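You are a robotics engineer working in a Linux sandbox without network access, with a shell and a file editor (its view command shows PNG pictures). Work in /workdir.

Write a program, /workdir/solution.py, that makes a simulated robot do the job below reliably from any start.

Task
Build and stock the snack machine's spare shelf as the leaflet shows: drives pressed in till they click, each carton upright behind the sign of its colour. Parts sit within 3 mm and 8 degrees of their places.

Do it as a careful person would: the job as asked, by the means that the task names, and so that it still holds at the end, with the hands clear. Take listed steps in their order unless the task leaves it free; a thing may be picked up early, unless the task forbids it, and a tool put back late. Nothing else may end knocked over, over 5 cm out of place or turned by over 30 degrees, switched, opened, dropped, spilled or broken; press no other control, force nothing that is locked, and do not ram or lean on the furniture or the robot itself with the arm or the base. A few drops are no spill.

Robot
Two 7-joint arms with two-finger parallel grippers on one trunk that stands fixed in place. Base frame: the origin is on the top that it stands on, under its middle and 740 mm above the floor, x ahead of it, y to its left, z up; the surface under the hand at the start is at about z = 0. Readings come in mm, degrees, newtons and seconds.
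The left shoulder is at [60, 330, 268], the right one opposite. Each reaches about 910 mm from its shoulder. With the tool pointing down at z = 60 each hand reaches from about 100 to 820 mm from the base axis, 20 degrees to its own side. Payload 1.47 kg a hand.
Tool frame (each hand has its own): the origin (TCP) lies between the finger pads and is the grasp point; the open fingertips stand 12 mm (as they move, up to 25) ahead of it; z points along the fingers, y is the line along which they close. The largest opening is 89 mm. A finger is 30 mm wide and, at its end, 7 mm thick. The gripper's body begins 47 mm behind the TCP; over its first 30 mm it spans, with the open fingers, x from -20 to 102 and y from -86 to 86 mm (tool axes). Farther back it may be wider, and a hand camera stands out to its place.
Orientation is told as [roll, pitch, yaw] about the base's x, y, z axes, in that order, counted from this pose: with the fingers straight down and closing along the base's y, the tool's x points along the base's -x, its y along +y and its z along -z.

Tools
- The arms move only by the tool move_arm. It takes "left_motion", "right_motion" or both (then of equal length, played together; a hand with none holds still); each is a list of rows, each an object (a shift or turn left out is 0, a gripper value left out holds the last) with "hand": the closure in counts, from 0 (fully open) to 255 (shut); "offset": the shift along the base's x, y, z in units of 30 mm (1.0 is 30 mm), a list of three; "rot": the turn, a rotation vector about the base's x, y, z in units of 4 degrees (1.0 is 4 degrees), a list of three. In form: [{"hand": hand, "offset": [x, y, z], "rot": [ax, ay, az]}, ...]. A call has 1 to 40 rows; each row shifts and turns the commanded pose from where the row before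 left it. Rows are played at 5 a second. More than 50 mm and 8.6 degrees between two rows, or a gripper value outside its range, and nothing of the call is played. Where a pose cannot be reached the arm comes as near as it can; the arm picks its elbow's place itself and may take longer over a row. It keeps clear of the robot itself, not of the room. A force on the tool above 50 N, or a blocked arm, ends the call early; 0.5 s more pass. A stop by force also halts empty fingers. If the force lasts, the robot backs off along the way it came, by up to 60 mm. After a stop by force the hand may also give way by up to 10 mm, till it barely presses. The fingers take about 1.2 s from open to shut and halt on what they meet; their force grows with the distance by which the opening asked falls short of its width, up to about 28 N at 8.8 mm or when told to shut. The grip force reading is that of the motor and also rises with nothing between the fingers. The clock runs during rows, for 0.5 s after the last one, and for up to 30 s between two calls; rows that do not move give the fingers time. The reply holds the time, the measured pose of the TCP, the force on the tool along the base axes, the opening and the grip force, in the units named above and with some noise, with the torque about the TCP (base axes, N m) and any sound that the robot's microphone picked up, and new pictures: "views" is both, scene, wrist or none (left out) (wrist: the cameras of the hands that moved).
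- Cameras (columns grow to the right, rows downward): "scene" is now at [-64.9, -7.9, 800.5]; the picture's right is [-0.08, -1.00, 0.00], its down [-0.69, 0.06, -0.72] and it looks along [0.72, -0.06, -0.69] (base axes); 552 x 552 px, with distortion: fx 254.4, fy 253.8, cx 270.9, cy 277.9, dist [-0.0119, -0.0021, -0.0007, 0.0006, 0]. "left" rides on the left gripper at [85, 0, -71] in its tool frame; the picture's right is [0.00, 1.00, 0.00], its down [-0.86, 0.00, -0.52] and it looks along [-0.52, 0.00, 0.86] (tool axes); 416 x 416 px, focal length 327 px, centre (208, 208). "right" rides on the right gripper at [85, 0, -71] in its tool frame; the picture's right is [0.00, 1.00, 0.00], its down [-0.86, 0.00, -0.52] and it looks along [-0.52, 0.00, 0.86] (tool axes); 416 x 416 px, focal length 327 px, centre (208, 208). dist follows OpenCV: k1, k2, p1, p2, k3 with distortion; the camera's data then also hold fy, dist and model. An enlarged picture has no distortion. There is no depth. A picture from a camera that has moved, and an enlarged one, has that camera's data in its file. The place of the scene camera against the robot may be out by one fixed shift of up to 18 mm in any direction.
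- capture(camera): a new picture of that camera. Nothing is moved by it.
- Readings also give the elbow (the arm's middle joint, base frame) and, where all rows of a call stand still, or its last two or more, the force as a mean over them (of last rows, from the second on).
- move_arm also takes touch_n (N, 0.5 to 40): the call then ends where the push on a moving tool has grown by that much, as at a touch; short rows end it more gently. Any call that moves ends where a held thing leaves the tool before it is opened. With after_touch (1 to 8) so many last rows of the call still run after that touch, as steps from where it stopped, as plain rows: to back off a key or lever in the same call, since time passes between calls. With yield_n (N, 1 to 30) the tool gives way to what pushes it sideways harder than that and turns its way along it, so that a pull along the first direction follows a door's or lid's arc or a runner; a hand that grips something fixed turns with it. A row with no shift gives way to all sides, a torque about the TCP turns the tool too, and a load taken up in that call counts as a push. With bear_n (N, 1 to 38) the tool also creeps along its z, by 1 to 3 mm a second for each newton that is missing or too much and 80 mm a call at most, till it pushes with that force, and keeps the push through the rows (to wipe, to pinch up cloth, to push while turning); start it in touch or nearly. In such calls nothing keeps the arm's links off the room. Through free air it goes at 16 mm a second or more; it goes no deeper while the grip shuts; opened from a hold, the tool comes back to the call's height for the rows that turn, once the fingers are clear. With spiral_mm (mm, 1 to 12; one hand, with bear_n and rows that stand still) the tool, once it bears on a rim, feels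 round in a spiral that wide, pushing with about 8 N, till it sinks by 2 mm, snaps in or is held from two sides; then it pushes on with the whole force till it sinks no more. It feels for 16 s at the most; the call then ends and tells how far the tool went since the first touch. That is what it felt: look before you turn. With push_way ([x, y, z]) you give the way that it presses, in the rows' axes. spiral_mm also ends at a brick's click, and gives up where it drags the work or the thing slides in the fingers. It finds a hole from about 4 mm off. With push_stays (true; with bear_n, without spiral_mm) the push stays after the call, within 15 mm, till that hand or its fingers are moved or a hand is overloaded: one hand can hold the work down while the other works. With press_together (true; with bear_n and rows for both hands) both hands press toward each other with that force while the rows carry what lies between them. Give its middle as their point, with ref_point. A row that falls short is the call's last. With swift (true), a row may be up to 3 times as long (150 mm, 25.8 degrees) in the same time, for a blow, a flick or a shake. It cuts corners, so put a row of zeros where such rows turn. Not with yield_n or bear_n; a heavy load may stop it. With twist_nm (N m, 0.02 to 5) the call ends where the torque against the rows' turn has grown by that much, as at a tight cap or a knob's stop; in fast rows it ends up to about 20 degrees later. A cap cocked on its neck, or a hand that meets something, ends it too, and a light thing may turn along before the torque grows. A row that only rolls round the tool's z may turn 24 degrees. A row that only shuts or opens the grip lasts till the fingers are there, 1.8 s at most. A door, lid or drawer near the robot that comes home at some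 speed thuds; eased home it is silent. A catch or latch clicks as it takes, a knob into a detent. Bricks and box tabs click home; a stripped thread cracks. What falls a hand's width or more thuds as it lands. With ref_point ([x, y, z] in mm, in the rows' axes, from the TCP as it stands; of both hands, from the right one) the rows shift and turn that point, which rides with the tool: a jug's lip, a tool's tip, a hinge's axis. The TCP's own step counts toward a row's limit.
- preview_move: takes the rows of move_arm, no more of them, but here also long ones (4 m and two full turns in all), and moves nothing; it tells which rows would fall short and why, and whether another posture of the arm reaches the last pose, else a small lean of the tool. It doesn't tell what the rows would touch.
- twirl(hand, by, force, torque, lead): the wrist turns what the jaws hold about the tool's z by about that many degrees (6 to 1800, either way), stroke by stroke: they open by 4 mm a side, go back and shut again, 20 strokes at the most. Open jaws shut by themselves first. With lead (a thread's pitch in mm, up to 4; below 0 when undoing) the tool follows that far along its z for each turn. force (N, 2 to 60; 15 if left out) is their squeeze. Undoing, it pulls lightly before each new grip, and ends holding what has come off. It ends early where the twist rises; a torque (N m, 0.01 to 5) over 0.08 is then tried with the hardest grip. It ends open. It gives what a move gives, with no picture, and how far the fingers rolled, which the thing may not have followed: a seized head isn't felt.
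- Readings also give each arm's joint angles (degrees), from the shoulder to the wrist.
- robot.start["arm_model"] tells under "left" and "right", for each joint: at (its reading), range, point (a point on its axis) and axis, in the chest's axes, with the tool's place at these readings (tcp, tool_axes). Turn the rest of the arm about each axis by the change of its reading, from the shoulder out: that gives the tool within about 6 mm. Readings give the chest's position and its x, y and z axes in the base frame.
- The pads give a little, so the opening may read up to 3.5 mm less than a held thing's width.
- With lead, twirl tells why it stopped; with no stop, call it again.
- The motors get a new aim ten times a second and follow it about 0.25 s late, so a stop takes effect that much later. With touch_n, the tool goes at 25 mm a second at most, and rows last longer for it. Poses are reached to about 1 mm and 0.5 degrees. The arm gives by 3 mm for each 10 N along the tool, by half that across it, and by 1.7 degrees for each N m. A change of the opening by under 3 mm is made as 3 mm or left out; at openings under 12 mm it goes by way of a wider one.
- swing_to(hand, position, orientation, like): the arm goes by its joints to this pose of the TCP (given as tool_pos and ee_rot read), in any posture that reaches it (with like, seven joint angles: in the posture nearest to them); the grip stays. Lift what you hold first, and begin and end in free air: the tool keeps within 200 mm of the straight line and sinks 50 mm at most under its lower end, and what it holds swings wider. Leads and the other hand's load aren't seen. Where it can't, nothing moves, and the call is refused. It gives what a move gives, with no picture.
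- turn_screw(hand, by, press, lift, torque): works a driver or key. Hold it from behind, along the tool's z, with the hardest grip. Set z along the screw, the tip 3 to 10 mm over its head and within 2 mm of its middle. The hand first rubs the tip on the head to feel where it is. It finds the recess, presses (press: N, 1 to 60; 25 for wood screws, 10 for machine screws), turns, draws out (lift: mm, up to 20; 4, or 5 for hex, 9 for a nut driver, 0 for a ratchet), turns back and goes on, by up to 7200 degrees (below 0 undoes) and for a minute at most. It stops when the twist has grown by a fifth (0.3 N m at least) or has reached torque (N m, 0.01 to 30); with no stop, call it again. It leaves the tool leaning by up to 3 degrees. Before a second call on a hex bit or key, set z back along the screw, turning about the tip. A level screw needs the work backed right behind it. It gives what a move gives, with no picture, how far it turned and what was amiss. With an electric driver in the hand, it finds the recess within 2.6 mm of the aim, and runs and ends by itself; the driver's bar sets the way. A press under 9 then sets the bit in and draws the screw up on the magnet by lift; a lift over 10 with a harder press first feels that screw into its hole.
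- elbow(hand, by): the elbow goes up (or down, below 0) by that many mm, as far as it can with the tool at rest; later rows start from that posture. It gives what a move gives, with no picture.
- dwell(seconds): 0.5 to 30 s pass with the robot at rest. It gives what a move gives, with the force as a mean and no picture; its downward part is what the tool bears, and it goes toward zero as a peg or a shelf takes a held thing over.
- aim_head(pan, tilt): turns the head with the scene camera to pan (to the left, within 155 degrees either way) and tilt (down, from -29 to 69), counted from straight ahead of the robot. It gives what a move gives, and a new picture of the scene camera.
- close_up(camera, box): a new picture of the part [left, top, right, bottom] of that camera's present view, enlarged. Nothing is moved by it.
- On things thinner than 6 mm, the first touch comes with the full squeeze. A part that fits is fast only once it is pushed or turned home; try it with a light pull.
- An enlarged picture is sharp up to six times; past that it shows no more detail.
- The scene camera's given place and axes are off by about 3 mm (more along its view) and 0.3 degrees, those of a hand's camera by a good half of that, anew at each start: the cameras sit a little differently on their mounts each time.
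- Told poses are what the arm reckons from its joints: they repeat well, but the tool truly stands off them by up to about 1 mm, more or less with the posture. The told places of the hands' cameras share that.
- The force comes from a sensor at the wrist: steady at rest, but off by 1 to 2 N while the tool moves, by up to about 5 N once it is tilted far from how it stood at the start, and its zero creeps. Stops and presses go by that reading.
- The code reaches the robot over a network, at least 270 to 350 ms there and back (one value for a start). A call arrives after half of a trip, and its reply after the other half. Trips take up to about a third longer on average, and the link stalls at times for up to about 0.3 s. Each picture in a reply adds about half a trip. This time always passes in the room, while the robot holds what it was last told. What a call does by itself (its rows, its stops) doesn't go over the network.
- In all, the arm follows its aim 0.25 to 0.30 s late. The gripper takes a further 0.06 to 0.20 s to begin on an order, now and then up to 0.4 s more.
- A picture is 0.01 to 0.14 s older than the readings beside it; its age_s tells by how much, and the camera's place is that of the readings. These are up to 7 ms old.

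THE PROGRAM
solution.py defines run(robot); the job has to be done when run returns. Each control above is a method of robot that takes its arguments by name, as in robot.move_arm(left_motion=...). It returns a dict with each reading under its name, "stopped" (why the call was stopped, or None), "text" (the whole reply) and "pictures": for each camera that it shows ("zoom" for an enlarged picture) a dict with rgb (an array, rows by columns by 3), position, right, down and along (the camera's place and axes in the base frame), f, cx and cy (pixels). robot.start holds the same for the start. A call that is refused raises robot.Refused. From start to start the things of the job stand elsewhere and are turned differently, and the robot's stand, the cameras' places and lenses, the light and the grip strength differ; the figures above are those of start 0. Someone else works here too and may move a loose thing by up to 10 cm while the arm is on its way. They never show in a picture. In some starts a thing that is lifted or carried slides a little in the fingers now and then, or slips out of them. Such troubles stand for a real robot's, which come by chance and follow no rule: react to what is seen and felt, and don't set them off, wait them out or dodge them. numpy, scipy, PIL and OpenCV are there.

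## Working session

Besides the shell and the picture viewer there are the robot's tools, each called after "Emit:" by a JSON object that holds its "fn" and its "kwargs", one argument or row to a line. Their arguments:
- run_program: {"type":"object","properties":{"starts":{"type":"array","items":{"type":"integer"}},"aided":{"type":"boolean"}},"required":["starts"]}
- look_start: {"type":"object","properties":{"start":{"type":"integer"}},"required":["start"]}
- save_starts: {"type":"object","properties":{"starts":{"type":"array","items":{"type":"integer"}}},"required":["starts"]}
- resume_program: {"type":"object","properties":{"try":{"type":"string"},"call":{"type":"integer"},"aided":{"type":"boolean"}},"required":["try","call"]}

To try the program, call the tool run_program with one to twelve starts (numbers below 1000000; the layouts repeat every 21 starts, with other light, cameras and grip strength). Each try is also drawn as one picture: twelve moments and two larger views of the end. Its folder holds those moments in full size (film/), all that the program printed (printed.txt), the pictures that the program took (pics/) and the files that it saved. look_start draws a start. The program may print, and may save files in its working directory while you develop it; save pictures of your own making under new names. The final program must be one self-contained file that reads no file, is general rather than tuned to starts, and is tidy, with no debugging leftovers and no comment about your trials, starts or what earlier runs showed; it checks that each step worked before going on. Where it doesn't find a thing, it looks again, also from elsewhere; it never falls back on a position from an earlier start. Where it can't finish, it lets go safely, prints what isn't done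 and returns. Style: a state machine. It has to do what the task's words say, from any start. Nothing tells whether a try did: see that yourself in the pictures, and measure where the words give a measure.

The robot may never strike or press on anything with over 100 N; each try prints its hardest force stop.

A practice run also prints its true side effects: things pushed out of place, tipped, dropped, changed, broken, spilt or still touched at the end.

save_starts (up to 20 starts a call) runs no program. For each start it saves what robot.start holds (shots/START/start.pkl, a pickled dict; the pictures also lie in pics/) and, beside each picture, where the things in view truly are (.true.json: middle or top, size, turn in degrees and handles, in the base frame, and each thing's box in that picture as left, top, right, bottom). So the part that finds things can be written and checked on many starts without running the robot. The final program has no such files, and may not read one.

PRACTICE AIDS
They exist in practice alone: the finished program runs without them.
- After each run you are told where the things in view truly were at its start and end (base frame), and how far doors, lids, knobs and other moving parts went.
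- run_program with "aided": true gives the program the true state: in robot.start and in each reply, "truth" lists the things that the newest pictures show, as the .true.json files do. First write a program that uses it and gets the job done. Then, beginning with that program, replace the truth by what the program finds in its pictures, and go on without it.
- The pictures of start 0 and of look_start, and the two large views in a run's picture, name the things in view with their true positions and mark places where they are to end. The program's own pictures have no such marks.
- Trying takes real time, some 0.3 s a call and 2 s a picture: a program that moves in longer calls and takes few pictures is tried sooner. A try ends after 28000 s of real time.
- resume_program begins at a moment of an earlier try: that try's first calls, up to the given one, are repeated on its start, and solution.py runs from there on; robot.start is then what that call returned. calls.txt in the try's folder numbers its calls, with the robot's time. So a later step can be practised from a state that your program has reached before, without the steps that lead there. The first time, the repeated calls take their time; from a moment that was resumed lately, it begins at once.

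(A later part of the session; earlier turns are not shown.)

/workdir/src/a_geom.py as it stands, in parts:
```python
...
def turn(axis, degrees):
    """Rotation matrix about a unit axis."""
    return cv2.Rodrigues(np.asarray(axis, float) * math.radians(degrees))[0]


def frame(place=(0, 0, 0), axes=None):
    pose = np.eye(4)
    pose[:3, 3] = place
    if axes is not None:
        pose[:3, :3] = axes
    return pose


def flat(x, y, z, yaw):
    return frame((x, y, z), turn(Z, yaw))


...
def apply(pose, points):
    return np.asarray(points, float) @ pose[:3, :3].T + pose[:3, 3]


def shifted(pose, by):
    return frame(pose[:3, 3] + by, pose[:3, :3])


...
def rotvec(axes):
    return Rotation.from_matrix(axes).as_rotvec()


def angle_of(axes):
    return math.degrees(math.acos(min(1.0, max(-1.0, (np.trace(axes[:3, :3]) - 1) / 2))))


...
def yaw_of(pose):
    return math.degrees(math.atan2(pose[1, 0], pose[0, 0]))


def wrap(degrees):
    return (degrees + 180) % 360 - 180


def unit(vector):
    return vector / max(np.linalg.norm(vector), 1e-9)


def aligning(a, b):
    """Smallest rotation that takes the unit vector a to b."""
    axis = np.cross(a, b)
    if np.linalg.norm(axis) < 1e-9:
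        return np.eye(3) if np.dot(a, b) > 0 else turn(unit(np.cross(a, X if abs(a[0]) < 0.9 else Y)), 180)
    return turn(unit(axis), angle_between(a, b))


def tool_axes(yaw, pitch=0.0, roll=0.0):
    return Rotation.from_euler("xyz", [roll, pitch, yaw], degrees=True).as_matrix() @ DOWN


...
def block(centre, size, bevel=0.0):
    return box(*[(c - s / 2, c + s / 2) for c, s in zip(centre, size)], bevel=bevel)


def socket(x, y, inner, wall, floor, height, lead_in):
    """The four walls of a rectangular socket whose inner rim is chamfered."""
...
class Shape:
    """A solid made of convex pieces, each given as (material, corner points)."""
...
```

View /workdir/v/a.png

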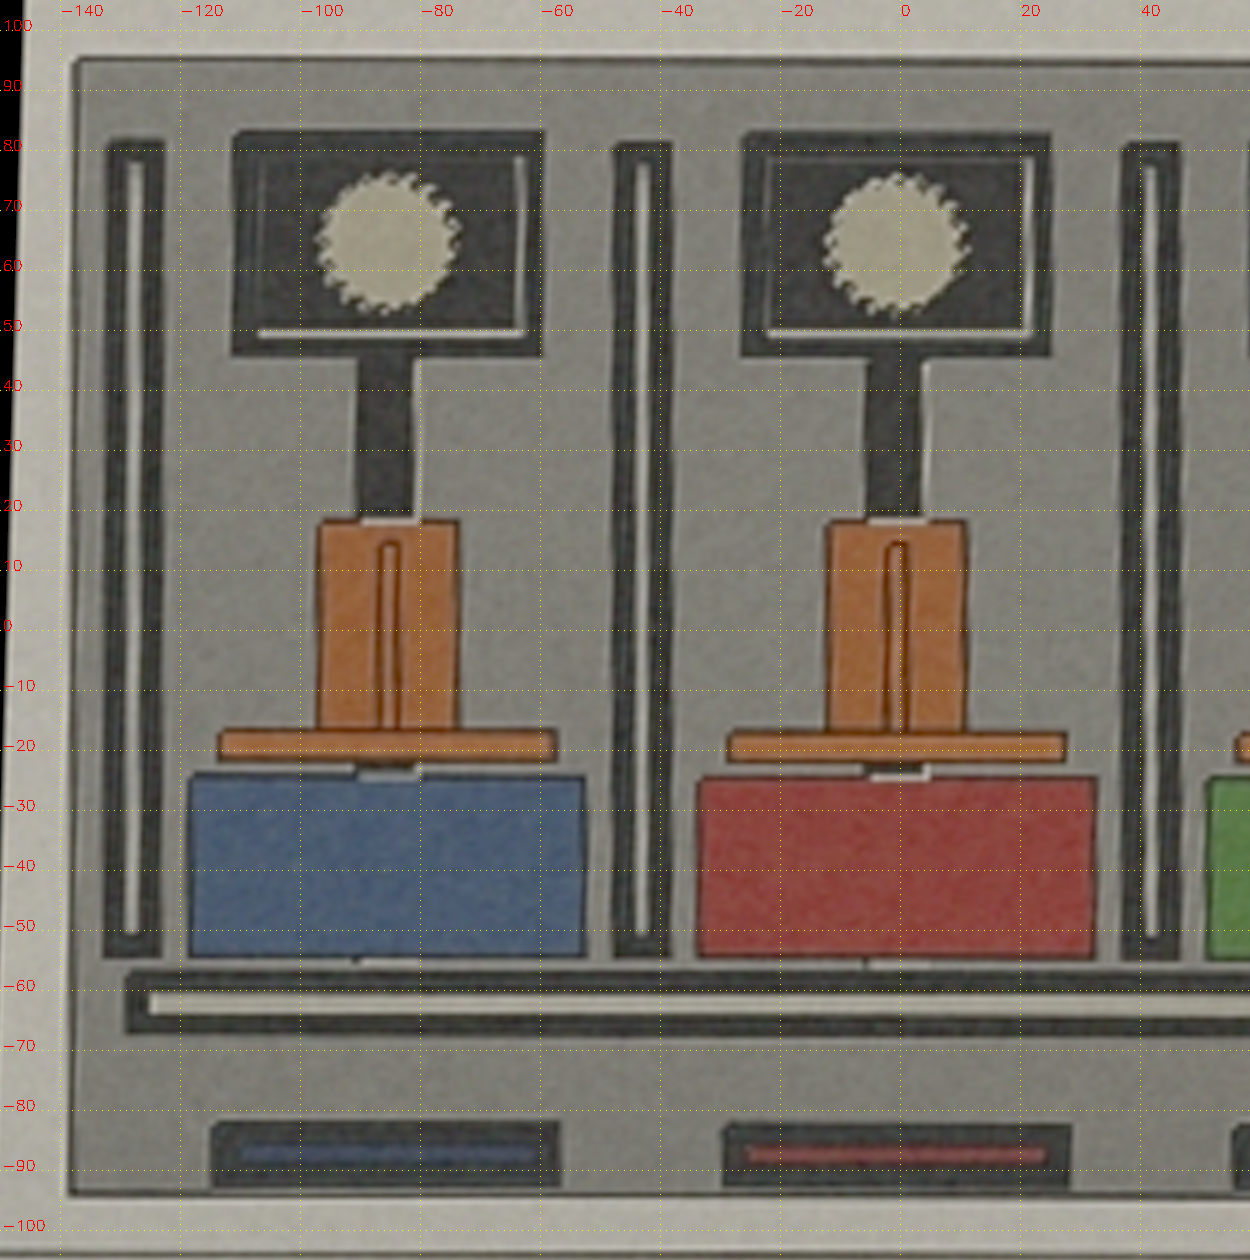

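```bash
cd /workdir; cat > src/c_things.py <<'E'

# ---------------------------------------------------------------- the things of the job

LANE_PITCH = 85.2
LANES = (-LANE_PITCH, 0.0, LANE_PITCH)
LANE_COLOURS = ("red", "green", "blue")
TOP = 8.0  # height of the deck's floor and of both trays

# Places in the deck's frame: x runs from left to right as seen from the front, y to the back.
PLACES = {"drive": [flat(x, 64.2, TOP, 0) for x in LANES],
          "pusher": [flat(x, -2.3, TOP, 0) for x in LANES],
          "divider": [flat(k * LANE_PITCH, 13.1, TOP, 90) for k in (-1.5, -0.5, 0.5, 1.5)],
          "guard": [flat(0, -63.1, TOP, 0)],
          "sign": [flat(x, -88.2, TOP, 0) for x in LANES],
          "carton": [flat(x, -40.0, TOP, 0) for x in LANES]}
BUILD_ORDER = ("drive", "pusher", "divider", "guard", "sign", "carton")

# Slots of the rack tray, in its own frame.
RACKS = {"divider": [flat(-70, y, TOP, 0) for y in (90, 30, -30, -90)],
         "guard": [flat(50, 0, TOP, 90)],
         "sign": [flat(110, y, TOP, 90) for y in (85, 0, -85)]}


def deck_shape():
    pieces = [("plate", box((-137.6, 137.6), (-95, 95), (4, TOP)))]
    walls = socket(0, -63.1, (251.4, 5.2), 2.5, TOP, 9, 1.5)
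    for x in LANES:
        walls += socket(x, 64.2, (45.3, 31.3), 3, TOP, 8, 1.5) + socket(x, -88.2, (52.6, 5.2), 2.5, TOP, 10, 1.5)
        peg = np.vstack([block((x, 2.1, 12.8), (12, 20, 9.6)), block((x, 2.1, 19), (9.2, 17.2, 0))[::2]])
        pieces += [("black", peg), ("black", box((x - 5, x + 5), (-56, 45), (TOP, TOP + 0.2)))]
    for place in PLACES["divider"]:
        walls += socket(place[0, 3], 13.1, (4.2, 131.6), 2.5, TOP, 11, 1.5)
    return Shape(pieces + [("rim", wall) for wall in walls])


def rack_tray_shape():
    pieces = [box((-150, 150), (-135, 135), (0, TOP))]
    for kind, inner in (("divider", (134, 7)), ("guard", (254, 8)), ("sign", (54, 7))):
        for slot in RACKS[kind]:
            pieces += [apply(slot, wall) for wall in socket(0, 0, inner, 2, 0, 8, 0.1)]
    return Shape([("wood", points) for points in pieces])


def drive_shape():
    ring = [(11.6 * math.cos(a), 11.6 * math.sin(a), z) for a in np.arange(12) * math.pi / 6 for z in (34, 39)]
    return Shape([("black", box((-22, 22), (-15, 15), (0, 34), bevel=1.1)), ("gear", ring)])


def pusher_shape():
    rib = [(x, y, z) for x in (-1.5, 1.5) for y, z in ((-15.2, 17.3), (16.5, 17.3), (-15.2, 44))]
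    return Shape([("orange", box((-28, 28), (-20, -15.2), (0.2, 62.2), bevel=1.1)),
                  ("orange", box((-11.6, 11.6), (-15.2, 20), (0, 17.3))), ("orange", rib)])


def divider_shape():
    arc = [(53 + 12 * math.cos(a), 36 + 12 * math.sin(a)) for a in np.linspace(0, math.pi / 2, 4)]
    return Shape([("steel", [(side * x, y, z) for side in (-1, 1) for y in (-1.5, 1.5) for x, z in arc + [(65, 0)]])])


def slab(material, length, thickness, height):
    return Shape([(material, block((0, 0, height / 2), (length, thickness, height)))])


DECK = deck_shape()
RACK_TRAY = rack_tray_shape()
PLAIN_TRAY = Shape([("wood", box((-140.5, 140.5), (-135, 135), (0, TOP)))])

UPRIGHT, ON_FRONT, ON_BACK = np.eye(3), turn(X, 90), turn(X, -90)
ON_SIDES, UPSIDE_DOWN = [turn(Y, 90), turn(Y, -90)], turn(X, 180)


class Pinch:
    """A way to hold a part: the jaws close along `axis` on `width`, their pads over `point`."""

    def __init__(self, axis, width, point, bite=10.0, cost=0.0):
        self.axis, self.width, self.point, self.bite, self.cost = axis, width, np.array(point, float), bite, cost


class Kind:
    """A sort of part. Its frame has the origin in the middle of its underside and -y to the front."""

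    def __init__(self, name, shapes, pinches, rests, rim, reversible=True):
        self.name, self.shapes, self.pinches, self.rests, self.rim = name, shapes, pinches, rests, rim
        self.flips = [np.eye(4), flat(0, 0, 0, 180)] if reversible else [np.eye(4)]
        self.thin = name in RACKS


KINDS = {kind.name: kind for kind in (
    Kind("drive", {"black": drive_shape()},
         [Pinch(Y, 30, (0, 0, 24)), Pinch(X, 44, (0, 0, 24), cost=0.3)]
         + [Pinch(X, 44, (0, y, 23), cost=0.6) for y in (-7, 7)] + [Pinch(Y, 30, (x, 0, 23), cost=1) for x in (-11, 11)],
         [UPRIGHT, ON_FRONT, ON_SIDES[0], UPSIDE_DOWN], rim=8),
    Kind("pusher", {"orange": pusher_shape()},
         [Pinch(Y, 5, (0, -17.6, 55), bite=8)] + [Pinch(Y, 5, (x, -17.6, 52), cost=1) for x in (-19, 19)]
         + [Pinch(X, 23.2, (0, y, 11), bite=6, cost=1.5) for y in (6, 12)]
         + [Pinch(X, 56, (0, -17.6, 45), bite=bite, cost=2.5) for bite in (10, 2)],
         [UPRIGHT, ON_FRONT, turn(X, -119.6), turn(X, 25) @ ON_SIDES[0], turn(X, 25) @ ON_SIDES[1]],
         rim=11, reversible=False),
    Kind("divider", {"steel": divider_shape()},
         [Pinch(Y, 3, (0, 0, 36), bite=12), Pinch(Y, 3, (0, 0, 39), bite=8, cost=0.5)]
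         + [Pinch(Y, 3, (x, 0, 38), cost=1.5) for x in (-20, 20)],
         [UPRIGHT, ON_FRONT], rim=11),
    Kind("guard", {"white": slab("white", 250, 3.8, 34)},
         [Pinch(Y, 3.8, (0, 0, 25), bite=8), Pinch(Y, 3.8, (0, 0, 27), bite=5, cost=0.5)],
         [UPRIGHT, ON_FRONT], rim=9),
    Kind("sign", {colour: slab(colour, 50, 3, 28) for colour in LANE_COLOURS},
         [Pinch(Y, 3, (0, 0, 21), bite=7), Pinch(Y, 3, (0, 0, 23), bite=4, cost=0.5)],
         [UPRIGHT, ON_FRONT], rim=10),
    Kind("carton", {colour: slab(colour, 65.8, 29.6, 95) for colour in LANE_COLOURS},
         [Pinch(Y, 30, (0, 0, 82), bite=12), Pinch(Y, 30, (0, 0, 86), bite=8, cost=0.4)]
         + [Pinch(Y, 30, (x, 0, 84), cost=1) for x in (-16, 16)]
         + [Pinch(X, 66, (0, y, z), cost=1.5) for z in (82, 60) for y in (0, -7, 7)] + [Pinch(Y, 30, (0, 0, 55), cost=2)],
         [UPRIGHT, ON_FRONT, ON_SIDES[0]], rim=62))}


class Part(Body):
    """A part of the kit. Its pose is None while it is not known where it is."""

    def __init__(self, kind, colour, pose=None):
        super().__init__(kind.shapes[colour], pose, f"{colour} {kind.name}" if len(kind.shapes) > 1 else kind.name)
        self.kind, self.colour = kind, colour
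        self.place = None  # its place in the deck's frame, once it is fitted


# ---------------------------------------------------------------- the gripper

WIDEST = 88.8
CAMERA_PLACE, CAMERA_ALONG = np.array([85.0, 0, -71]), np.array([-0.5168, 0, 0.8561])
_GRIPPERS = {}


def tip_length(width):
    """How far the fingertips stand ahead of the TCP at this opening."""
    return math.sqrt(54 ** 2 - (width / 2 - 9.4) ** 2) - 28.8


def gripper_shape(width, whole=True):
    """The fingers at this opening, in the tool's frame; if `whole`, with body, camera and wrist."""
    key = (round(width * 2) / 2, whole)
    if key not in _GRIPPERS:
        half, tip = key[0] / 2, tip_length(key[0])
        knuckle = [np.interp(width, (0, 30, 59, 89), values) for values in ((49, 63, 74, 83), (-38, -44, -52, -66))]
        pieces = []
        for side in (-1, 1):
            joint = box((-14, 14), (half + 2, half + 18), (tip - 53, tip - 39))
            pieces += [points * (1, side, 1) for points in (
                box((-15, 15), (half, half + 6.7), (tip - 39, tip)),
                box((-11, 11), (half + 6.7, half + 12.7), (tip - 39, tip - 9)),
                np.vstack([joint, box((-14, 14), (9, 22), (-60, -48))]),
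                np.vstack([joint, box((-8, 8), (knuckle[0] - 10, knuckle[0] + 1), (knuckle[1] - 14, knuckle[1] + 2))]))]
        if whole:
            pieces += [np.vstack([box((-23, 31), (-50, 50), (-46, -47)), box((-38, 38), (-45, 45), (-150, -130))]),
                       box((-60, -30), (-17, 17), (-125, -79)),
                       box((74, 112), (-14, 14), (-102, -64)),
                       np.vstack([box((35, 40), (-8, 8), (-132, -115)), box((80, 85), (-8, 8), (-102, -86))]),
                       box((-45, 45), (-45, 45), (-250, -150))]
        _GRIPPERS[key] = Shape([("finger", points) for points in pieces])
    return _GRIPPERS[key]

E
cat > src/d_arm.py <<'E'

# ---------------------------------------------------------------- the arms

class Chain:
    """Kinematics of one arm, from the model that the robot tells."""

    def __init__(self, model, chest):
        self.at, self.range = np.array(model["at"]), np.array(model["range"])
        self.points = apply(chest, model["point"])
        self.axes = np.array([unit(chest[:3, :3] @ axis) for axis in np.array(model["axis"])])
        self.tool = chest @ frame(model["tcp"], Rotation.from_matrix(np.array(model["tool_axes"]).T).as_matrix())
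        self.shoulder, self.sense = self.points[0], np.sign(self.axes[0, 2])

    def forward(self, angles):
        axes, place = np.eye(3), np.zeros(3)
        points, lines = np.empty((7, 3)), np.empty((7, 3))
        for joint in range(7):
            points[joint], lines[joint] = axes @ self.points[joint] + place, axes @ self.axes[joint]
            axes = axes @ turn(self.axes[joint], angles[joint] - self.at[joint])
            place = points[joint] - axes @ self.points[joint]
        return frame(place, axes) @ self.tool, points, lines

    def bearing(self, pose):
        """Direction from the shoulder to the wrist, in degrees."""
        wrist = apply(pose, (0, 0, -230)) - self.shoulder
        return math.degrees(math.atan2(wrist[1], wrist[0]))

    def solve(self, pose, swivel=0.0):
        """Joint angles for a tool pose with the elbow up, or None. The last joint's range is not checked."""
        angles = np.array([self.sense * self.bearing(pose) - swivel, 20, swivel, 95, 0, 75, 0.0])
        tool = self.forward(angles)[0]
        angles[6] = -self.sense * wrap(heading(pose) - heading(tool))
        free = [0, 1, 3, 4, 5, 6]
        for _ in range(25):
            tool, points, lines = self.forward(angles)
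            error = np.concatenate([pose[:3, 3] - tool[:3, 3], 200 * cv2.Rodrigues(pose[:3, :3] @ tool[:3, :3].T)[0][:, 0]])
            if np.linalg.norm(error) < 0.5:
                angles[6] = wrap(angles[6])
                inside = (angles > self.range[:, 0] + 4) & (angles < self.range[:, 1] - 4)
                return angles if inside[:6].all() and angles[3] > 30 else None
            slopes = np.hstack([np.cross(lines, tool[:3, 3] - points), 200 * lines]).T[:, free]
            step = np.degrees(np.linalg.solve(slopes.T @ slopes + 60 * np.eye(6), slopes.T @ error))
            angles[free] += step * min(1.0, 25 / np.abs(step).max())
            angles[3] = max(angles[3], 26)
        return None

    def links(self, angles):
        """Points along the upper arm, the forearm and the wrist."""
        tool, points, _ = self.forward(angles)
        joints = [points[1], points[3], points[4], apply(tool, (0, 0, -230))]
        return np.vstack([np.linspace(a, b, 9)[1:] for a, b in zip(joints, joints[1:])])


def lean_of(pose):
    """The rotation that takes a tool pointing straight down to this one's direction."""
    return aligning(-Z, pose[:3, 2])


def heading(pose):
    """The tool's yaw once its lean is taken out."""
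    return yaw_of(lean_of(pose).T @ pose[:3, :3] @ DOWN)


class Slipped(Exception):
    """The held part has left the fingers."""


class Arm:
    """One arm with its gripper and camera."""

    def __init__(self, cell, side):
        self.cell, self.side = cell, side
        start = cell.robot.start
        self.chain = Chain(start["arm_model"][side], frame(start["chest position"], np.array(start["chest axes"]).T))
        self.sign = 1 if side == "left" else -1
        self.mount = np.eye(4)
        self.held, self.hold = None, None  # the part in the fingers and its pose in the tool's frame

    def read(self, name):
        return np.array(self.cell.readings[f"{self.side}_{name}"], float)

    @property
    def pose(self):
        roll, pitch, yaw = self.read("ee_rot")
        return frame(self.read("tool_pos"), tool_axes(yaw, pitch, roll))

    @property
    def width(self):
        return float(self.read("gripper_width"))

    def play(self, rows, **options):
        """Play rows; the reply of the last call. It ends at the first call that is stopped."""
        for first in range(0, len(rows), 40):
            reply = self.cell.call("move_arm", **{f"{self.side}_motion": rows[first:first + 40]}, **options)
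            if reply["stopped"]:
                break
        return reply

    @staticmethod
    def rows(poses):
        return [{"offset": ((b[:3, 3] - a[:3, 3]) / 30).tolist(),
                 "rot": (np.degrees(rotvec(b[:3, :3] @ a[:3, :3].T)) / 4).tolist()} for a, b in zip(poses, poses[1:])]

    def line(self, start, end, step=40.0, spin=None):
        """Poses on the straight way from start to end; `spin` is the turn about the vertical, if not the short one."""
        spin = wrap(heading(end) - heading(start)) if spin is None else spin
        leans = rotvec(lean_of(start)), rotvec(lean_of(end))
        turning = math.hypot(spin, math.degrees(np.linalg.norm(leans[1] - leans[0]))) * 1.25
        count = max(1, math.ceil(max(np.linalg.norm(end[:3, 3] - start[:3, 3]) / step, turning / 8.2)))
        return [frame(start[:3, 3] * (1 - s) + end[:3, 3] * s,
                      cv2.Rodrigues(leans[0] * (1 - s) + leans[1] * s)[0] @ tool_axes(heading(start) + spin * s))
                for s in np.linspace(0, 1, count + 1)]

    def move(self, pose, step=40.0, **options):
        return self.play(self.rows(self.line(self.pose, pose, step)), **options)

    def set_opening(self, width, **options):
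        counts = 255 if width <= 0 else int(round(np.clip((WIDEST - width) / 0.35, 0, 255)))
        return self.play([{"hand": counts}], **options)

E
cat > e1.py <<'E'
import pickle, time
class Cell:
    def __init__(s,robot): s.robot=robot; s.readings=robot.start
    def call(s,name,**k):
        o=getattr(s.robot,name)(**k)
        if 'left_tool_pos' in o: s.readings=o
        if o.get('stopped'): print('STOPPED',o['stopped'])
        return o
def run(robot):
    c=Cell(robot); L,R=Arm(c,'left'),Arm(c,'right')
    def rep(tag,T):
        p=L.pose; print(tag,c.readings['time'],(p[:3,3]-T[:3,3]).round(1),np.degrees(rotvec(p[:3,:3]@T[:3,:3].T)).round(2),L.read('force'))
    R.move(frame((380,-480,380),tool_axes(-60)))
    for T in [frame((500,0,120),tool_axes(77)),frame((420,-100,120),tool_axes(167)),frame((560,-120,120),tool_axes(10)),frame((480,100,160),tool_axes(100))]:
        print(L.chain.solve(T))
        L.move(T); rep('move',T); print(L.read('joint angles'), (L.chain.forward(L.read('joint angles'))[0]-L.pose)[:3,3].round(1))
        c.call('dwell',seconds=0.5); rep('dwell',T)
        c.call('dwell',seconds=1); rep('dwell',T)
        L.move(T); rep('corr',T)
        L.move(T); rep('corr',T)
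        T=shifted(T,(0.7,-0.5,0)); L.move(T); rep('small',T)
        T=shifted(T,(0,0,-15)); L.move(T,step=4); rep('down',T)
        T=shifted(T,(0,0,-15)); L.move(T,step=3,touch_n=4); rep('down',T)
        c.call('dwell',seconds=0.5); rep('dwell',T)
        L.play([{'offset':[0,0,0]}]); rep('zero',T)
        L.move(shifted(T,(0,0,60)))
    for w in (20,14,13,40,88.8):
        L.set_opening(w); print(w,L.width,c.readings['time'])
E
cat > mk.sh <<'E'
#!/bin/bash
cat src/*.py $1 > solution.py
E
./mk.sh e1.py
```

```text
(no output)
```

Emit:
{"fn": "run_program", "kwargs": {
  "starts": [0]
}}

```text
start 0: the program ran to its end; ended at 83 s after 50 calls; force stops 0; side effects: none; picture: runs/007_start0/film.png
truly, at the start (base frame, mm): snack shelf deck middle [459.0, -68.0, 10.0], turned -103.0 degrees; lane divider middle [420.0, -465.0, 32.0], turned 90.0 degrees; lane divider middle [420.0, -405.0, 32.0], turned 90.0 degrees; lane divider middle [420.0, -345.0, 32.0], turned 90.0 degrees; lane divider middle [420.0, -285.0, 32.0], turned 90.0 degrees; front guard middle [540.0, -375.0, 25.0], turned 90.0 degrees; blue lane sign middle [600.0, -290.0, 22.0], turned 90.0 degrees; red lane sign middle [600.0, -460.0, 22.0], turned 90.0 degrees; green lane sign middle [600.0, -375.0, 22.0], turned 90.0 degrees; orange snack pusher middle [658.0, 204.0, 36.0], turned 26.0 degrees; blue snack carton middle [395.0, 320.0, 56.0], turned 90.0 degrees; orange snack pusher middle [467.0, 249.0, 39.0], turned 143.0 degrees; red snack carton middle [395.0, 150.0, 56.0], turned 90.0 degrees; orange snack pusher middle [466.0, 368.0, 39.0], turned -83.0 degrees; green snack carton middle [395.0, 235.0, 56.0], turned 90.0 degrees; lane drive middle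 [609.0, 138.0, 23.0], turned -154.0 degrees
truly, at the end (base frame, mm): snack shelf deck middle [459.0, -68.0, 10.0], turned -103.0 degrees; lane divider middle [420.0, -465.0, 32.0], turned 90.0 degrees; lane divider middle [420.0, -405.0, 32.0], turned 90.0 degrees; lane divider middle [420.0, -345.0, 32.0], turned 90.0 degrees; lane divider middle [420.0, -285.0, 32.0], turned 90.0 degrees; front guard middle [540.0, -375.0, 25.0], turned 90.0 degrees; blue lane sign middle [600.0, -290.0, 22.0], turned 90.0 degrees; red lane sign middle [600.0, -460.0, 22.0], turned 90.0 degrees; green lane sign middle [600.0, -375.0, 22.0], turned 90.0 degrees; orange snack pusher middle [658.0, 204.0, 36.0], turned 26.0 degrees; blue snack carton middle [395.0, 320.0, 56.0], turned 90.0 degrees; orange snack pusher middle [467.0, 249.0, 39.0], turned 143.0 degrees; red snack carton middle [395.0, 150.0, 56.0], turned 90.0 degrees; orange snack pusher middle [466.0, 368.0, 39.0], turned -83.0 degrees; green snack carton middle [395.0, 235.0, 56.0], turned 90.0 degrees; lane drive middle [609.0, 138.0, 23.0], turned -154.0 degrees
.38291663e+01  0.00000000e+00  1.03901687e+02
 -4.02346477e-03  5.22700861e+01  3.70849400e+01]
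move 23.8 [ 1.2 -0.7 -0.7] [-0.05  0.22 -0.2 ] [-0.1  0.  -0.1]
[ 77.9  27.9 -32.2 102.9  18.1  54.4  24.8] [ 0.2 -0.2  0.2]
dwell 25.2 [ 1.3 -0.4 -0.7] [-0.15  0.24 -0.3 ] [0.  0.1 0. ]
dwell 27.1 [ 1.3 -0.4 -0.7] [-0.15  0.24 -0.3 ] [-0.3  0.1 -0.2]
corr 28.1 [-0.6 -0.6  0. ] [-0.23  0.36  0.2 ] [-0.5 -0.2 -0.1]
corr 29.2 [ 0.3  0.7 -0.1] [ 0.35 -0.28  0.3 ] [ 0.  -0.2 -0.1]
small 30.3 [ 0.1 -0.1  0.1] [-0.17 -0.27 -0.3 ] [-0.1  0.1 -0.1]
down 31.9 [ 0.4  0.  -0.3] [ 0.02  0.1  -0.  ] [ 0.2  0.2 -0.1]
down 33.7 [-0.6  0.1 -0.3] [ 0.02  0.1  -0.  ] [-0.1  0.   0. ]
dwell 35.1 [-0.5  0.1  0. ] [ 0.02  0.1  -0.  ] [-0.1  0.1 -0.2]
zero 36.2 [-0.5  0.1  0. ] [ 0.02  0.1  -0.  ] [-0.2  0.   0. ]
[ 4.19951648e+01  4.72877054e+01  0.00000000e+00  6.55524097e+01
 -1.00630545e-03  6.71609668e+01 -1.27986892e+02]
move 43.2 [-0.6 -0.1 -1. ] [-0.13  0.18  0.1 ] [0.  0.1 0.3]
[  44.1   47.4   -3.6   65.6    3.1   67.2 -129.4] [ 0.3  0.5 -0.1]
dwell 44.5 [-0.5  0.4 -1.2] [-0.13  0.18  0.3 ] [0.1 0.1 0.2]
dwell 46.4 [-0.4  0.6 -0.9] [-0.13  0.18  0.3 ] [ 0.   0.  -0.1]
corr 47.4 [ 0.6 -0.7 -0.2] [-0.13  0.18 -0.2 ] [ 0.  -0.2  0.1]
corr 48.5 [-0.5  0.4 -0.5] [ 0.36 -0.34 -0.2 ] [ 0.2 -0.1 -0.3]
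small 49.5 [-0.3 -0.3  1. ] [-0.13  0.18  0.3 ] [-0.1 -0.2 -0.3]
down 51.5 [-0.2  0.6 -1.8] [ 0.08  0.12 -0.  ] [-0.2  0.4 -0.5]
down 53.4 [ 1.  -0.3  1.7] [-0.02  0.1   0.  ] [-0.1  0.1  0.1]
dwell 54.8 [ 1.  -0.3  1.8] [-0.02  0.1   0.  ] [-0.2 -0.1  0.1]
zero 55.9 [ 1.  -0.3  1.8] [-0.02  0.1   0.  ] [ 0.   0.  -0.1]
[ 2.87188584e+01  6.19062297e+00  0.00000000e+00  1.21273799e+02
 -5.93575907e-03  5.25492748e+01 -5.12627238e+01]
move 60.8 [ 0.5 -0.3  1.1] [ 0.41 -0.03 -0.1 ] [-0.3  0.  -0.1]
[ 49.3   6.8 -21.  120.9   2.5  53.  -53.2] [-0.1  0.4 -0.4]
dwell 62.1 [ 0.5 -0.8  1.1] [ 0.41 -0.03 -0.1 ] [ 0.  -0.1 -0.2]
dwell 63.9 [ 0.5 -0.8  1.2] [ 0.41 -0.03 -0.1 ] [ 0.   0.  -0.1]
corr 65.0 [0.6 0.2 0. ] [-0.1  -0.02 -0.1 ] [-0.2 -0.2 -0.2]
corr 66.1 [-0.6  0.2  0.3] [-0.1  -0.02 -0.1 ] [ 0.2 -0.2  0.1]
small 67.2 [ 0.1 -0.7 -0.8] [-0.1  -0.02  0.4 ] [ 0.2 -0.2 -0.3]
down 68.9 [0.1 0.7 0.4] [-0.1  -0.02 -0.1 ] [ 0.1  0.  -0.1]
down 71.0 [ 0.2 -0.4  0. ] [ 0.41 -0.03 -0.1 ] [-0.2  0.   0.2]
dwell 72.3 [ 0.3 -0.3  0.1] [ 0.41 -0.03 -0.1 ] [ 0.  -0.1  0. ]
zero 73.4 [ 0.2 -0.3  0.1] [ 0.41 -0.03 -0.1 ] [-0.1 -0.1 -0.1]
20 20.4 76.8
14 14.4 78.2
13 14.4 79.3
40 40.5 80.8
88.8 88.3 82.7
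```

```bash
cd /workdir; cat $(ls -d runs/*|tail -1)/printed.txt
```

```text
[ 3.68815059e+01  2.19282914e+01  0.00000000e+00  1.06782803e+02
 -4.28675207e-03  5.12895999e+01 -6.61010730e+01]
move 6.2 [ 1.1  0.8 -0.6] [0.14 0.17 0.  ] [-0.2 -0.3  0.3]
[ 55.5  23.6 -20.9 106.2  10.4  52.3 -73.3] [-0.3 -0.5 -0. ]
dwell 7.6 [ 0.4  1.1 -0.6] [ 0.12  0.07 -0.2 ] [-0.4  0.1  0. ]
dwell 9.4 [ 0.5  1.1 -0.6] [ 0.12  0.07 -0.2 ] [-0.2  0.   0. ]
corr 10.5 [-0.4 -0.6  0.5] [0.12 0.08 0.3 ] [-0.1 -0.1 -0.1]
corr 11.6 [ 0.3 -0.1 -0.1] [-0.12 -0.07  0.  ] [ 0.1  0.1 -0.2]
small 12.7 [-0.2  0.5  0. ] [-0.12 -0.07  0.  ] [-0.1  0.4  0. ]
down 14.3 [ 0.1 -0.4 -0.7] [-0.12 -0.07  0.  ] [0.2 0.  0.2]
down 16.2 [-0.2  0.5 -0.4] [-0.12 -0.07  0.  ] [0.2 0.  0.2]
dwell 17.6 [ 0.   0.5 -0.1] [-0.12 -0.07  0.  ] [0.1 0.  0.1]
zero 18.7 [ 0.   0.5 -0.1] [-0.12 -0.07  0.  ] [-0.2  0.   0.1]
[ 5.00675712e+01  2.38291663e+01  0.00000000e+00  1.03901687e+02
 -4.02346477e-03  5.22700861e+01  3.70849400e+01]
move 23.8 [ 1.2 -0.7 -0.7] [-0.05  0.22 -0.2 ] [-0.1  0.  -0.1]
[ 77.9  27.9 -32.2 102.9  18.1  54.4  24.8] [ 0.2 -0.2  0.2]
dwell 25.2 [ 1.3 -0.4 -0.7] [-0.15  0.24 -0.3 ] [0.  0.1 0. ]
dwell 27.1 [ 1.3 -0.4 -0.7] [-0.15  0.24 -0.3 ] [-0.3  0.1 -0.2]
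corr 28.1 [-0.6 -0.6  0. ] [-0.23  0.36  0.2 ] [-0.5 -0.2 -0.1]
corr 29.2 [ 0.3  0.7 -0.1] [ 0.35 -0.28  0.3 ] [ 0.  -0.2 -0.1]
small 30.3 [ 0.1 -0.1  0.1] [-0.17 -0.27 -0.3 ] [-0.1  0.1 -0.1]
down 31.9 [ 0.4  0.  -0.3] [ 0.02  0.1  -0.  ] [ 0.2  0.2 -0.1]
down 33.7 [-0.6  0.1 -0.3] [ 0.02  0.1  -0.  ] [-0.1  0.   0. ]
dwell 35.1 [-0.5  0.1  0. ] [ 0.02  0.1  -0.  ] [-0.1  0.1 -0.2]
zero 36.2 [-0.5  0.1  0. ] [ 0.02  0.1  -0.  ] [-0.2  0.   0. ]
[ 4.19951648e+01  4.72877054e+01  0.00000000e+00  6.55524097e+01
 -1.00630545e-03  6.71609668e+01 -1.27986892e+02]
move 43.2 [-0.6 -0.1 -1. ] [-0.13  0.18  0.1 ] [0.  0.1 0.3]
[  44.1   47.4   -3.6   65.6    3.1   67.2 -129.4] [ 0.3  0.5 -0.1]
dwell 44.5 [-0.5  0.4 -1.2] [-0.13  0.18  0.3 ] [0.1 0.1 0.2]
dwell 46.4 [-0.4  0.6 -0.9] [-0.13  0.18  0.3 ] [ 0.   0.  -0.1]
corr 47.4 [ 0.6 -0.7 -0.2] [-0.13  0.18 -0.2 ] [ 0.  -0.2  0.1]
corr 48.5 [-0.5  0.4 -0.5] [ 0.36 -0.34 -0.2 ] [ 0.2 -0.1 -0.3]
small 49.5 [-0.3 -0.3  1. ] [-0.13  0.18  0.3 ] [-0.1 -0.2 -0.3]
down 51.5 [-0.2  0.6 -1.8] [ 0.08  0.12 -0.  ] [-0.2  0.4 -0.5]
down 53.4 [ 1.  -0.3  1.7] [-0.02  0.1   0.  ] [-0.1  0.1  0.1]
dwell 54.8 [ 1.  -0.3  1.8] [-0.02  0.1   0.  ] [-0.2 -0.1  0.1]
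zero 55.9 [ 1.  -0.3  1.8] [-0.02  0.1   0.  ] [ 0.   0.  -0.1]
[ 2.87188584e+01  6.19062297e+00  0.00000000e+00  1.21273799e+02
 -5.93575907e-03  5.25492748e+01 -5.12627238e+01]
move 60.8 [ 0.5 -0.3  1.1] [ 0.41 -0.03 -0.1 ] [-0.3  0.  -0.1]
[ 49.3   6.8 -21.  120.9   2.5  53.  -53.2] [-0.1  0.4 -0.4]
dwell 62.1 [ 0.5 -0.8  1.1] [ 0.41 -0.03 -0.1 ] [ 0.  -0.1 -0.2]
dwell 63.9 [ 0.5 -0.8  1.2] [ 0.41 -0.03 -0.1 ] [ 0.   0.  -0.1]
corr 65.0 [0.6 0.2 0. ] [-0.1  -0.02 -0.1 ] [-0.2 -0.2 -0.2]
corr 66.1 [-0.6  0.2  0.3] [-0.1  -0.02 -0.1 ] [ 0.2 -0.2  0.1]
small 67.2 [ 0.1 -0.7 -0.8] [-0.1  -0.02  0.4 ] [ 0.2 -0.2 -0.3]
down 68.9 [0.1 0.7 0.4] [-0.1  -0.02 -0.1 ] [ 0.1  0.  -0.1]
down 71.0 [ 0.2 -0.4  0. ] [ 0.41 -0.03 -0.1 ] [-0.2  0.   0.2]
dwell 72.3 [ 0.3 -0.3  0.1] [ 0.41 -0.03 -0.1 ] [ 0.  -0.1  0. ]
zero 73.4 [ 0.2 -0.3  0.1] [ 0.41 -0.03 -0.1 ] [-0.1 -0.1 -0.1]
20 20.4 76.8
14 14.4 78.2
13 14.4 79.3
40 40.5 80.8
88.8 88.3 82.7
```

```bash
cd /workdir; python3 - <<'E'
s=open('src/d_arm.py').read()
s=s[:s.index('class Slipped')]
s+='''def straight(start, end, step=45.0, spin=None):
    """Poses on the straight way from start to end; `spin` is the turn about the vertical, if not the short one."""
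    spin = wrap(heading(end) - heading(start)) if spin is None else spin
    leans = rotvec(lean_of(start)), rotvec(lean_of(end))

    def poses(count):
        return [frame(start[:3, 3] * (1 - s) + end[:3, 3] * s,
                      cv2.Rodrigues(leans[0] * (1 - s) + leans[1] * s)[0] @ tool_axes(heading(start) + spin * s))
                for s in np.linspace(0, 1, count + 1)]

    trial = poses(8)
    turning = 8 * max(angle_of(a[:3, :3].T @ b[:3, :3]) for a, b in zip(trial, trial[1:]))
    return poses(max(1, math.ceil(max(np.linalg.norm(end[:3, 3] - start[:3, 3]) / step, turning / 8.3))))[1:]


def looking_at(point, distance, yaw, pitch):
    """The tool pose whose camera has the point in its middle."""
    axes = tool_axes(yaw, pitch)
    return frame(np.asarray(point, float) - axes @ (CAMERA_PLACE + CAMERA_ALONG * distance), axes)


def counts_for(width):
    return 255 if width <= 0 else int(round(np.clip((WIDEST - width) / 0.35, 0, 255)))


class Arm:
    """One arm with its gripper and camera."""

    def __init__(self, cell, side):
        self.cell, self.side = cell, side
        start = cell.robot.start
        self.chain = Chain(start["arm_model"][side], frame(start["chest position"], np.array(start["chest axes"]).T))
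        self.sign = 1 if side == "left" else -1
        self.aim = self.pose  # the commanded pose, which the arm settles around
        self.mount = np.eye(4)
        self.held, self.hold = None, None  # the part in the fingers and its pose in the tool's frame

    def read(self, name):
        return np.array(self.cell.readings[f"{self.side}_{name}"], float)

    @property
    def pose(self):
        roll, pitch, yaw = self.read("ee_rot")
        return frame(self.read("tool_pos"), tool_axes(yaw, pitch, roll))

    @property
    def width(self):
        return float(self.read("gripper_width"))

    def spin_to(self, pose):
        """The turn about the vertical to this pose that keeps the last joint within its range."""
        short = wrap(heading(pose) - heading(self.aim))
        angles = self.chain.solve(pose)
        last = angles[6] if angles is not None else self.sign * (heading(pose) - self.chain.bearing(pose)) % 360 - 180
        wanted = self.sign * (last - self.read("joint angles")[6]) + self.chain.bearing(pose) - self.chain.bearing(self.aim)
        return short + 360 * round((wanted - short) / 360)

    def rows(self, poses):
        return [{"offset": ((b[:3, 3] - a[:3, 3]) / 30).tolist(),
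                 "rot": (np.degrees(rotvec(b[:3, :3] @ a[:3, :3].T)) / 4).tolist()}
                for a, b in zip([self.aim] + poses, poses)]

    def arrived(self, aim, trust=0.2):
        """Keep the estimate of the commanded pose in step with the measured one."""
        pose = self.pose
        off = np.concatenate([pose[:3, 3] - aim[:3, 3], rotvec(pose[:3, :3] @ aim[:3, :3].T)])
        self.aim = frame(aim[:3, 3] + trust * off[:3], cv2.Rodrigues(trust * off[3:])[0] @ aim[:3, :3])

    def follow(self, poses, opening=None, **options):
        """Move through the poses, one row each. Ends at the first stop and gives the last reply."""
        views = options.pop("views", None)
        for first in range(0, len(poses), 40):
            part = poses[first:first + 40]
            rows = self.rows(part)
            if opening is not None:
                rows[0]["hand"] = counts_for(opening)
            if views and first + 40 >= len(poses):
                options["views"] = views
            reply = self.cell.call("move_arm", **{f"{self.side}_motion": rows}, **options)
            if reply["stopped"] or np.linalg.norm(self.pose[:3, 3] - part[-1][:3, 3]) > 5:
                self.aim = self.pose
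            else:
                self.arrived(part[-1])
            if reply["stopped"]:
                break
        return reply

    def move(self, pose, step=45.0, **options):
        return self.follow(straight(self.aim, pose, step), **options)

    def set_opening(self, width, **options):
        return self.cell.call("move_arm", **{f"{self.side}_motion": [{"hand": counts_for(width)}]}, **options)

'''
open('src/d_arm.py','w').write(s)
E
cat > e1.py <<'E'
import pickle, time
class Cell:
    def __init__(s,robot): s.robot=robot; s.readings=robot.start
    def call(s,name,**k):
        o=getattr(s.robot,name)(**k)
        if 'left_tool_pos' in o: s.readings=o
        if o.get('stopped'): print('STOPPED',o['stopped'])
        return o
def run(robot):
    c=Cell(robot); L,R=Arm(c,'left'),Arm(c,'right'); D={}; truth={}
    def keep(n,o,cam):
        p=o['pictures'][cam]; D[n]=p
        for a in (L,R): p[a.side]=(a.pose,a.width)
        for t in o.get('truth',[]): truth[(t['name'],tuple(t['centre']))]=t
    def go(a,T,n=None):
        o=a.follow(straight(a.aim,T,spin=a.spin_to(T)),views='wrist' if n else None)
        e=np.linalg.norm(a.pose[:3,3]-T[:3,3])
        if e>3: print('short',n,e,a.read('joint angles'))
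        if n: keep(n,o,a.side)
    th={t['name']:t for t in robot.start['truth']}
    deck=np.array(th['snack shelf deck']['centre']); gy=th['front guard']['centre'][1]
    park={a:frame((420,a.sign*430,370),tool_axes(a.sign*60)) for a in (L,R)}
    for a in (L,R): go(a,park[a])
    keep('scene',c.call('aim_head',pan=0,tilt=57),'scene')
    for n,b in (('s0',[85,165,285,365]),('s1',[255,165,455,365]),('s2',[150,210,400,460])):
        keep(n,c.call('close_up',camera='scene',box=b),'zoom')
    P=(520,gy+610,20)
    go(L,looking_at((520,gy+660,20),440,90,15),'LA')
    go(L,looking_at((450,gy+610,20),440,180,12),'LB')
    go(L,looking_at((230,deck[1]*0.8+50,100),400,180,-15),'leaf')
    go(L,looking_at(deck,290,170,0),'L0')
    go(L,looking_at(deck,290,90,22),'L1')
    go(L,looking_at(deck,290,10,0),'L2')
    go(L,park[L])
    go(R,looking_at((490,gy-30,20),350,-90,10),'RA')
    go(R,looking_at(deck,290,-150,5),'R0')
    go(R,looking_at(deck,290,-70,22),'R1')
    go(R,looking_at(deck,290,10,0),'R2')
    D['truth']=list(truth.values())
    pickle.dump(D,open('data.pkl','wb'))
E
./mk.sh e1.py
```

```text
(no output)
```

Emit:
{"fn": "run_program", "kwargs": {
  "starts": [2,12,15,14],
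  "aided": true
}}

```text
start 2: the program ran to its end; ended at 42 s after 17 calls; force stops 0; side effects: none; picture: runs/008_start2/film.png
truly, at the start (base frame, mm): snack shelf deck middle [495.0, -88.0, 10.0], turned 179.0 degrees; lane divider middle [420.0, -465.0, 32.0], turned 90.0 degrees; lane divider middle [420.0, -405.0, 32.0], turned 90.0 degrees; lane divider middle [420.0, -345.0, 32.0], turned 90.0 degrees; lane divider middle [420.0, -285.0, 32.0], turned 90.0 degrees; front guard middle [540.0, -375.0, 25.0], turned 90.0 degrees; blue lane sign middle [600.0, -290.0, 22.0], turned 90.0 degrees; red lane sign middle [600.0, -460.0, 22.0], turned 90.0 degrees; green lane sign middle [600.0, -375.0, 22.0], turned 90.0 degrees; orange snack pusher middle [606.0, 53.0, 31.0], turned -16.0 degrees; blue snack carton middle [395.0, 320.0, 56.0], turned 90.0 degrees; orange snack pusher middle [479.0, 245.0, 39.0], turned 84.0 degrees; red snack carton middle [411.0, 135.0, 56.0], turned 45.0 degrees; orange snack pusher middle [686.0, 329.0, 20.0], turned 89.0 degrees; green snack carton middle [399.0, 228.0, 56.0], turned -22.0 degrees; lane drive middle [590.0, 150.0, 28.0], turned 90.0 degrees
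truly, at the end (base frame, mm): snack shelf deck middle [495.0, -88.0, 10.0], turned 179.0 degrees; lane divider middle [420.0, -465.0, 32.0], turned 90.0 degrees; lane divider middle [420.0, -405.0, 32.0], turned 90.0 degrees; lane divider middle [420.0, -345.0, 32.0], turned 90.0 degrees; lane divider middle [420.0, -285.0, 32.0], turned 90.0 degrees; front guard middle [540.0, -375.0, 25.0], turned 90.0 degrees; blue lane sign middle [600.0, -290.0, 22.0], turned 90.0 degrees; red lane sign middle [600.0, -460.0, 22.0], turned 90.0 degrees; green lane sign middle [600.0, -375.0, 22.0], turned 90.0 degrees; orange snack pusher middle [606.0, 53.0, 31.0], turned -16.0 degrees; blue snack carton middle [395.0, 320.0, 56.0], turned 90.0 degrees; orange snack pusher middle [479.0, 245.0, 39.0], turned 84.0 degrees; red snack carton middle [411.0, 135.0, 56.0], turned 45.0 degrees; orange snack pusher middle [686.0, 329.0, 20.0], turned 89.0 degrees; green snack carton middle [399.0, 228.0, 56.0], turned -22.0 degrees; lane drive middle [590.0, 150.0, 28.0], turned 90.0 degrees

start 12: the program ran to its end; ended at 39 s after 17 calls; force stops 0; side effects: none; picture: runs/008_start12/film.png
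truly, at the start (base frame, mm): snack shelf deck middle [532.0, 13.0, 10.0], turned 5.0 degrees; lane divider middle [420.0, -365.0, 32.0], turned 90.0 degrees; lane divider middle [420.0, -305.0, 32.0], turned 90.0 degrees; lane divider middle [420.0, -245.0, 32.0], turned 90.0 degrees; lane divider middle [420.0, -185.0, 32.0], turned 90.0 degrees; front guard middle [540.0, -275.0, 25.0], turned 90.0 degrees; blue lane sign middle [600.0, -190.0, 22.0], turned 90.0 degrees; red lane sign middle [600.0, -360.0, 22.0], turned 90.0 degrees; green lane sign middle [600.0, -275.0, 22.0], turned 90.0 degrees; orange snack pusher middle [523.0, 235.0, 39.0], turned 147.0 degrees; blue snack carton middle [395.0, 420.0, 56.0], turned 90.0 degrees; orange snack pusher middle [463.0, 374.0, 39.0], turned 58.0 degrees; red snack carton middle [395.0, 250.0, 56.0], turned 90.0 degrees; orange snack pusher middle [453.0, 519.0, 20.0], turned -158.0 degrees; green snack carton middle [395.0, 335.0, 56.0], turned 90.0 degrees; lane drive middle [590.0, 250.0, 28.0], turned 90.0 degrees
truly, at the end (base frame, mm): snack shelf deck middle [532.0, 13.0, 10.0], turned 5.0 degrees; lane divider middle [420.0, -365.0, 32.0], turned 90.0 degrees; lane divider middle [420.0, -305.0, 32.0], turned 90.0 degrees; lane divider middle [420.0, -245.0, 32.0], turned 90.0 degrees; lane divider middle [420.0, -185.0, 32.0], turned 90.0 degrees; front guard middle [540.0, -275.0, 25.0], turned 90.0 degrees; blue lane sign middle [600.0, -190.0, 22.0], turned 90.0 degrees; red lane sign middle [600.0, -360.0, 22.0], turned 90.0 degrees; green lane sign middle [600.0, -275.0, 22.0], turned 90.0 degrees; orange snack pusher middle [523.0, 235.0, 39.0], turned 147.0 degrees; blue snack carton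 middle [395.0, 420.0, 56.0], turned 90.0 degrees; orange snack pusher middle [463.0, 374.0, 39.0], turned 58.0 degrees; red snack carton middle [395.0, 250.0, 56.0], turned 90.0 degrees; orange snack pusher middle [453.0, 519.0, 20.0], turned -158.0 degrees; green snack carton middle [395.0, 335.0, 56.0], turned 90.0 degrees; lane drive middle [590.0, 250.0, 28.0], turned 90.0 degrees

start 15: the program ran to its end; ended at 41 s after 17 calls; force stops 0; side effects: none; picture: runs/008_start15/film.png
truly, at the start (base frame, mm): snack shelf deck middle [501.0, 171.0, 10.0], turned 4.0 degrees; lane divider middle [420.0, -265.0, 32.0], turned 90.0 degrees; lane divider middle [420.0, -205.0, 32.0], turned 90.0 degrees; lane divider middle [420.0, -145.0, 32.0], turned 90.0 degrees; lane divider middle [420.0, -85.0, 32.0], turned 90.0 degrees; front guard middle [540.0, -175.0, 25.0], turned 90.0 degrees; blue lane sign middle [600.0, -90.0, 22.0], turned 90.0 degrees; red lane sign middle [600.0, -260.0, 22.0], turned 90.0 degrees; green lane sign middle [600.0, -175.0, 22.0], turned 90.0 degrees; orange snack pusher middle [519.0, 355.0, 39.0], turned -76.0 degrees; blue snack carton middle [377.0, 524.0, 56.0], turned 87.0 degrees; orange snack pusher middle [502.0, 489.0, 39.0], turned 42.0 degrees; red snack carton middle [395.0, 350.0, 56.0], turned 90.0 degrees; orange snack pusher middle [509.0, 593.0, 35.0], turned -39.0 degrees; green snack carton middle [388.0, 442.0, 56.0], turned 10.0 degrees; lane drive middle [590.0, 350.0, 28.0], turned 90.0 degrees
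truly, at the end (base frame, mm): snack shelf deck middle [501.0, 171.0, 10.0], turned 4.0 degrees; lane divider middle [420.0, -265.0, 32.0], turned 90.0 degrees; lane divider middle [420.0, -205.0, 32.0], turned 90.0 degrees; lane divider middle [420.0, -145.0, 32.0], turned 90.0 degrees; lane divider middle [420.0, -85.0, 32.0], turned 90.0 degrees; front guard middle [540.0, -175.0, 25.0], turned 90.0 degrees; blue lane sign middle [600.0, -90.0, 22.0], turned 90.0 degrees; red lane sign middle [600.0, -260.0, 22.0], turned 90.0 degrees; green lane sign middle [600.0, -175.0, 22.0], turned 90.0 degrees; orange snack pusher middle [519.0, 355.0, 39.0], turned -76.0 degrees; blue snack carton middle [377.0, 524.0, 56.0], turned 87.0 degrees; orange snack pusher middle [502.0, 489.0, 39.0], turned 42.0 degrees; red snack carton middle [395.0, 350.0, 56.0], turned 90.0 degrees; orange snack pusher middle [509.0, 593.0, 35.0], turned -39.0 degrees; green snack carton middle [388.0, 442.0, 56.0], turned 10.0 degrees; lane drive middle [590.0, 350.0, 28.0], turned 90.0 degrees

start 14: the program ran to its end; ended at 42 s after 17 calls; force stops 0; side effects: none; picture: runs/008_start14/film.png
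truly, at the start (base frame, mm): snack shelf deck middle [589.0, -77.0, 10.0], turned 99.0 degrees; lane divider middle [420.0, -465.0, 32.0], turned 90.0 degrees; lane divider middle [420.0, -405.0, 32.0], turned 90.0 degrees; lane divider middle [420.0, -345.0, 32.0], turned 90.0 degrees; lane divider middle [420.0, -285.0, 32.0], turned 90.0 degrees; front guard middle [540.0, -375.0, 25.0], turned 90.0 degrees; blue lane sign middle [600.0, -290.0, 22.0], turned 90.0 degrees; red lane sign middle [600.0, -460.0, 22.0], turned 90.0 degrees; green lane sign middle [600.0, -375.0, 22.0], turned 90.0 degrees; orange snack pusher middle [512.0, 175.0, 39.0], turned -45.0 degrees; blue snack carton middle [395.0, 320.0, 56.0], turned 90.0 degrees; orange snack pusher middle [529.0, 245.0, 39.0], turned 5.0 degrees; red snack carton middle [395.0, 150.0, 56.0], turned 90.0 degrees; orange snack pusher middle [509.0, 389.0, 35.0], turned 0.0 degrees; green snack carton middle [395.0, 235.0, 56.0], turned 90.0 degrees; lane drive middle [594.0, 169.0, 23.0], turned 179.0 degrees
truly, at the end (base frame, mm): snack shelf deck middle [589.0, -77.0, 10.0], turned 99.0 degrees; lane divider middle [420.0, -465.0, 32.0], turned 90.0 degrees; lane divider middle [420.0, -405.0, 32.0], turned 90.0 degrees; lane divider middle [420.0, -345.0, 32.0], turned 90.0 degrees; lane divider middle [420.0, -285.0, 32.0], turned 90.0 degrees; front guard middle [540.0, -375.0, 25.0], turned 90.0 degrees; blue lane sign middle [600.0, -290.0, 22.0], turned 90.0 degrees; red lane sign middle [600.0, -460.0, 22.0], turned 90.0 degrees; green lane sign middle [600.0, -375.0, 22.0], turned 90.0 degrees; orange snack pusher middle [512.0, 175.0, 39.0], turned -45.0 degrees; blue snack carton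 middle [395.0, 320.0, 56.0], turned 90.0 degrees; orange snack pusher middle [529.0, 245.0, 39.0], turned 5.0 degrees; red snack carton middle [395.0, 150.0, 56.0], turned 90.0 degrees; orange snack pusher middle [509.0, 389.0, 35.0], turned 0.0 degrees; green snack carton middle [395.0, 235.0, 56.0], turned 90.0 degrees; lane drive middle [594.0, 169.0, 23.0], turned 179.0 degrees
short L0 44.49443935790338 [35.2 64.1  2.9 20.6 -1.5 97.1 27.7]
```

```bash
cd /workdir; ls runs
```

```text
002_start1
003_start0
004_start0
005_start0
006_start0
007_start0
008_start12
008_start14
008_start15
008_start2
```

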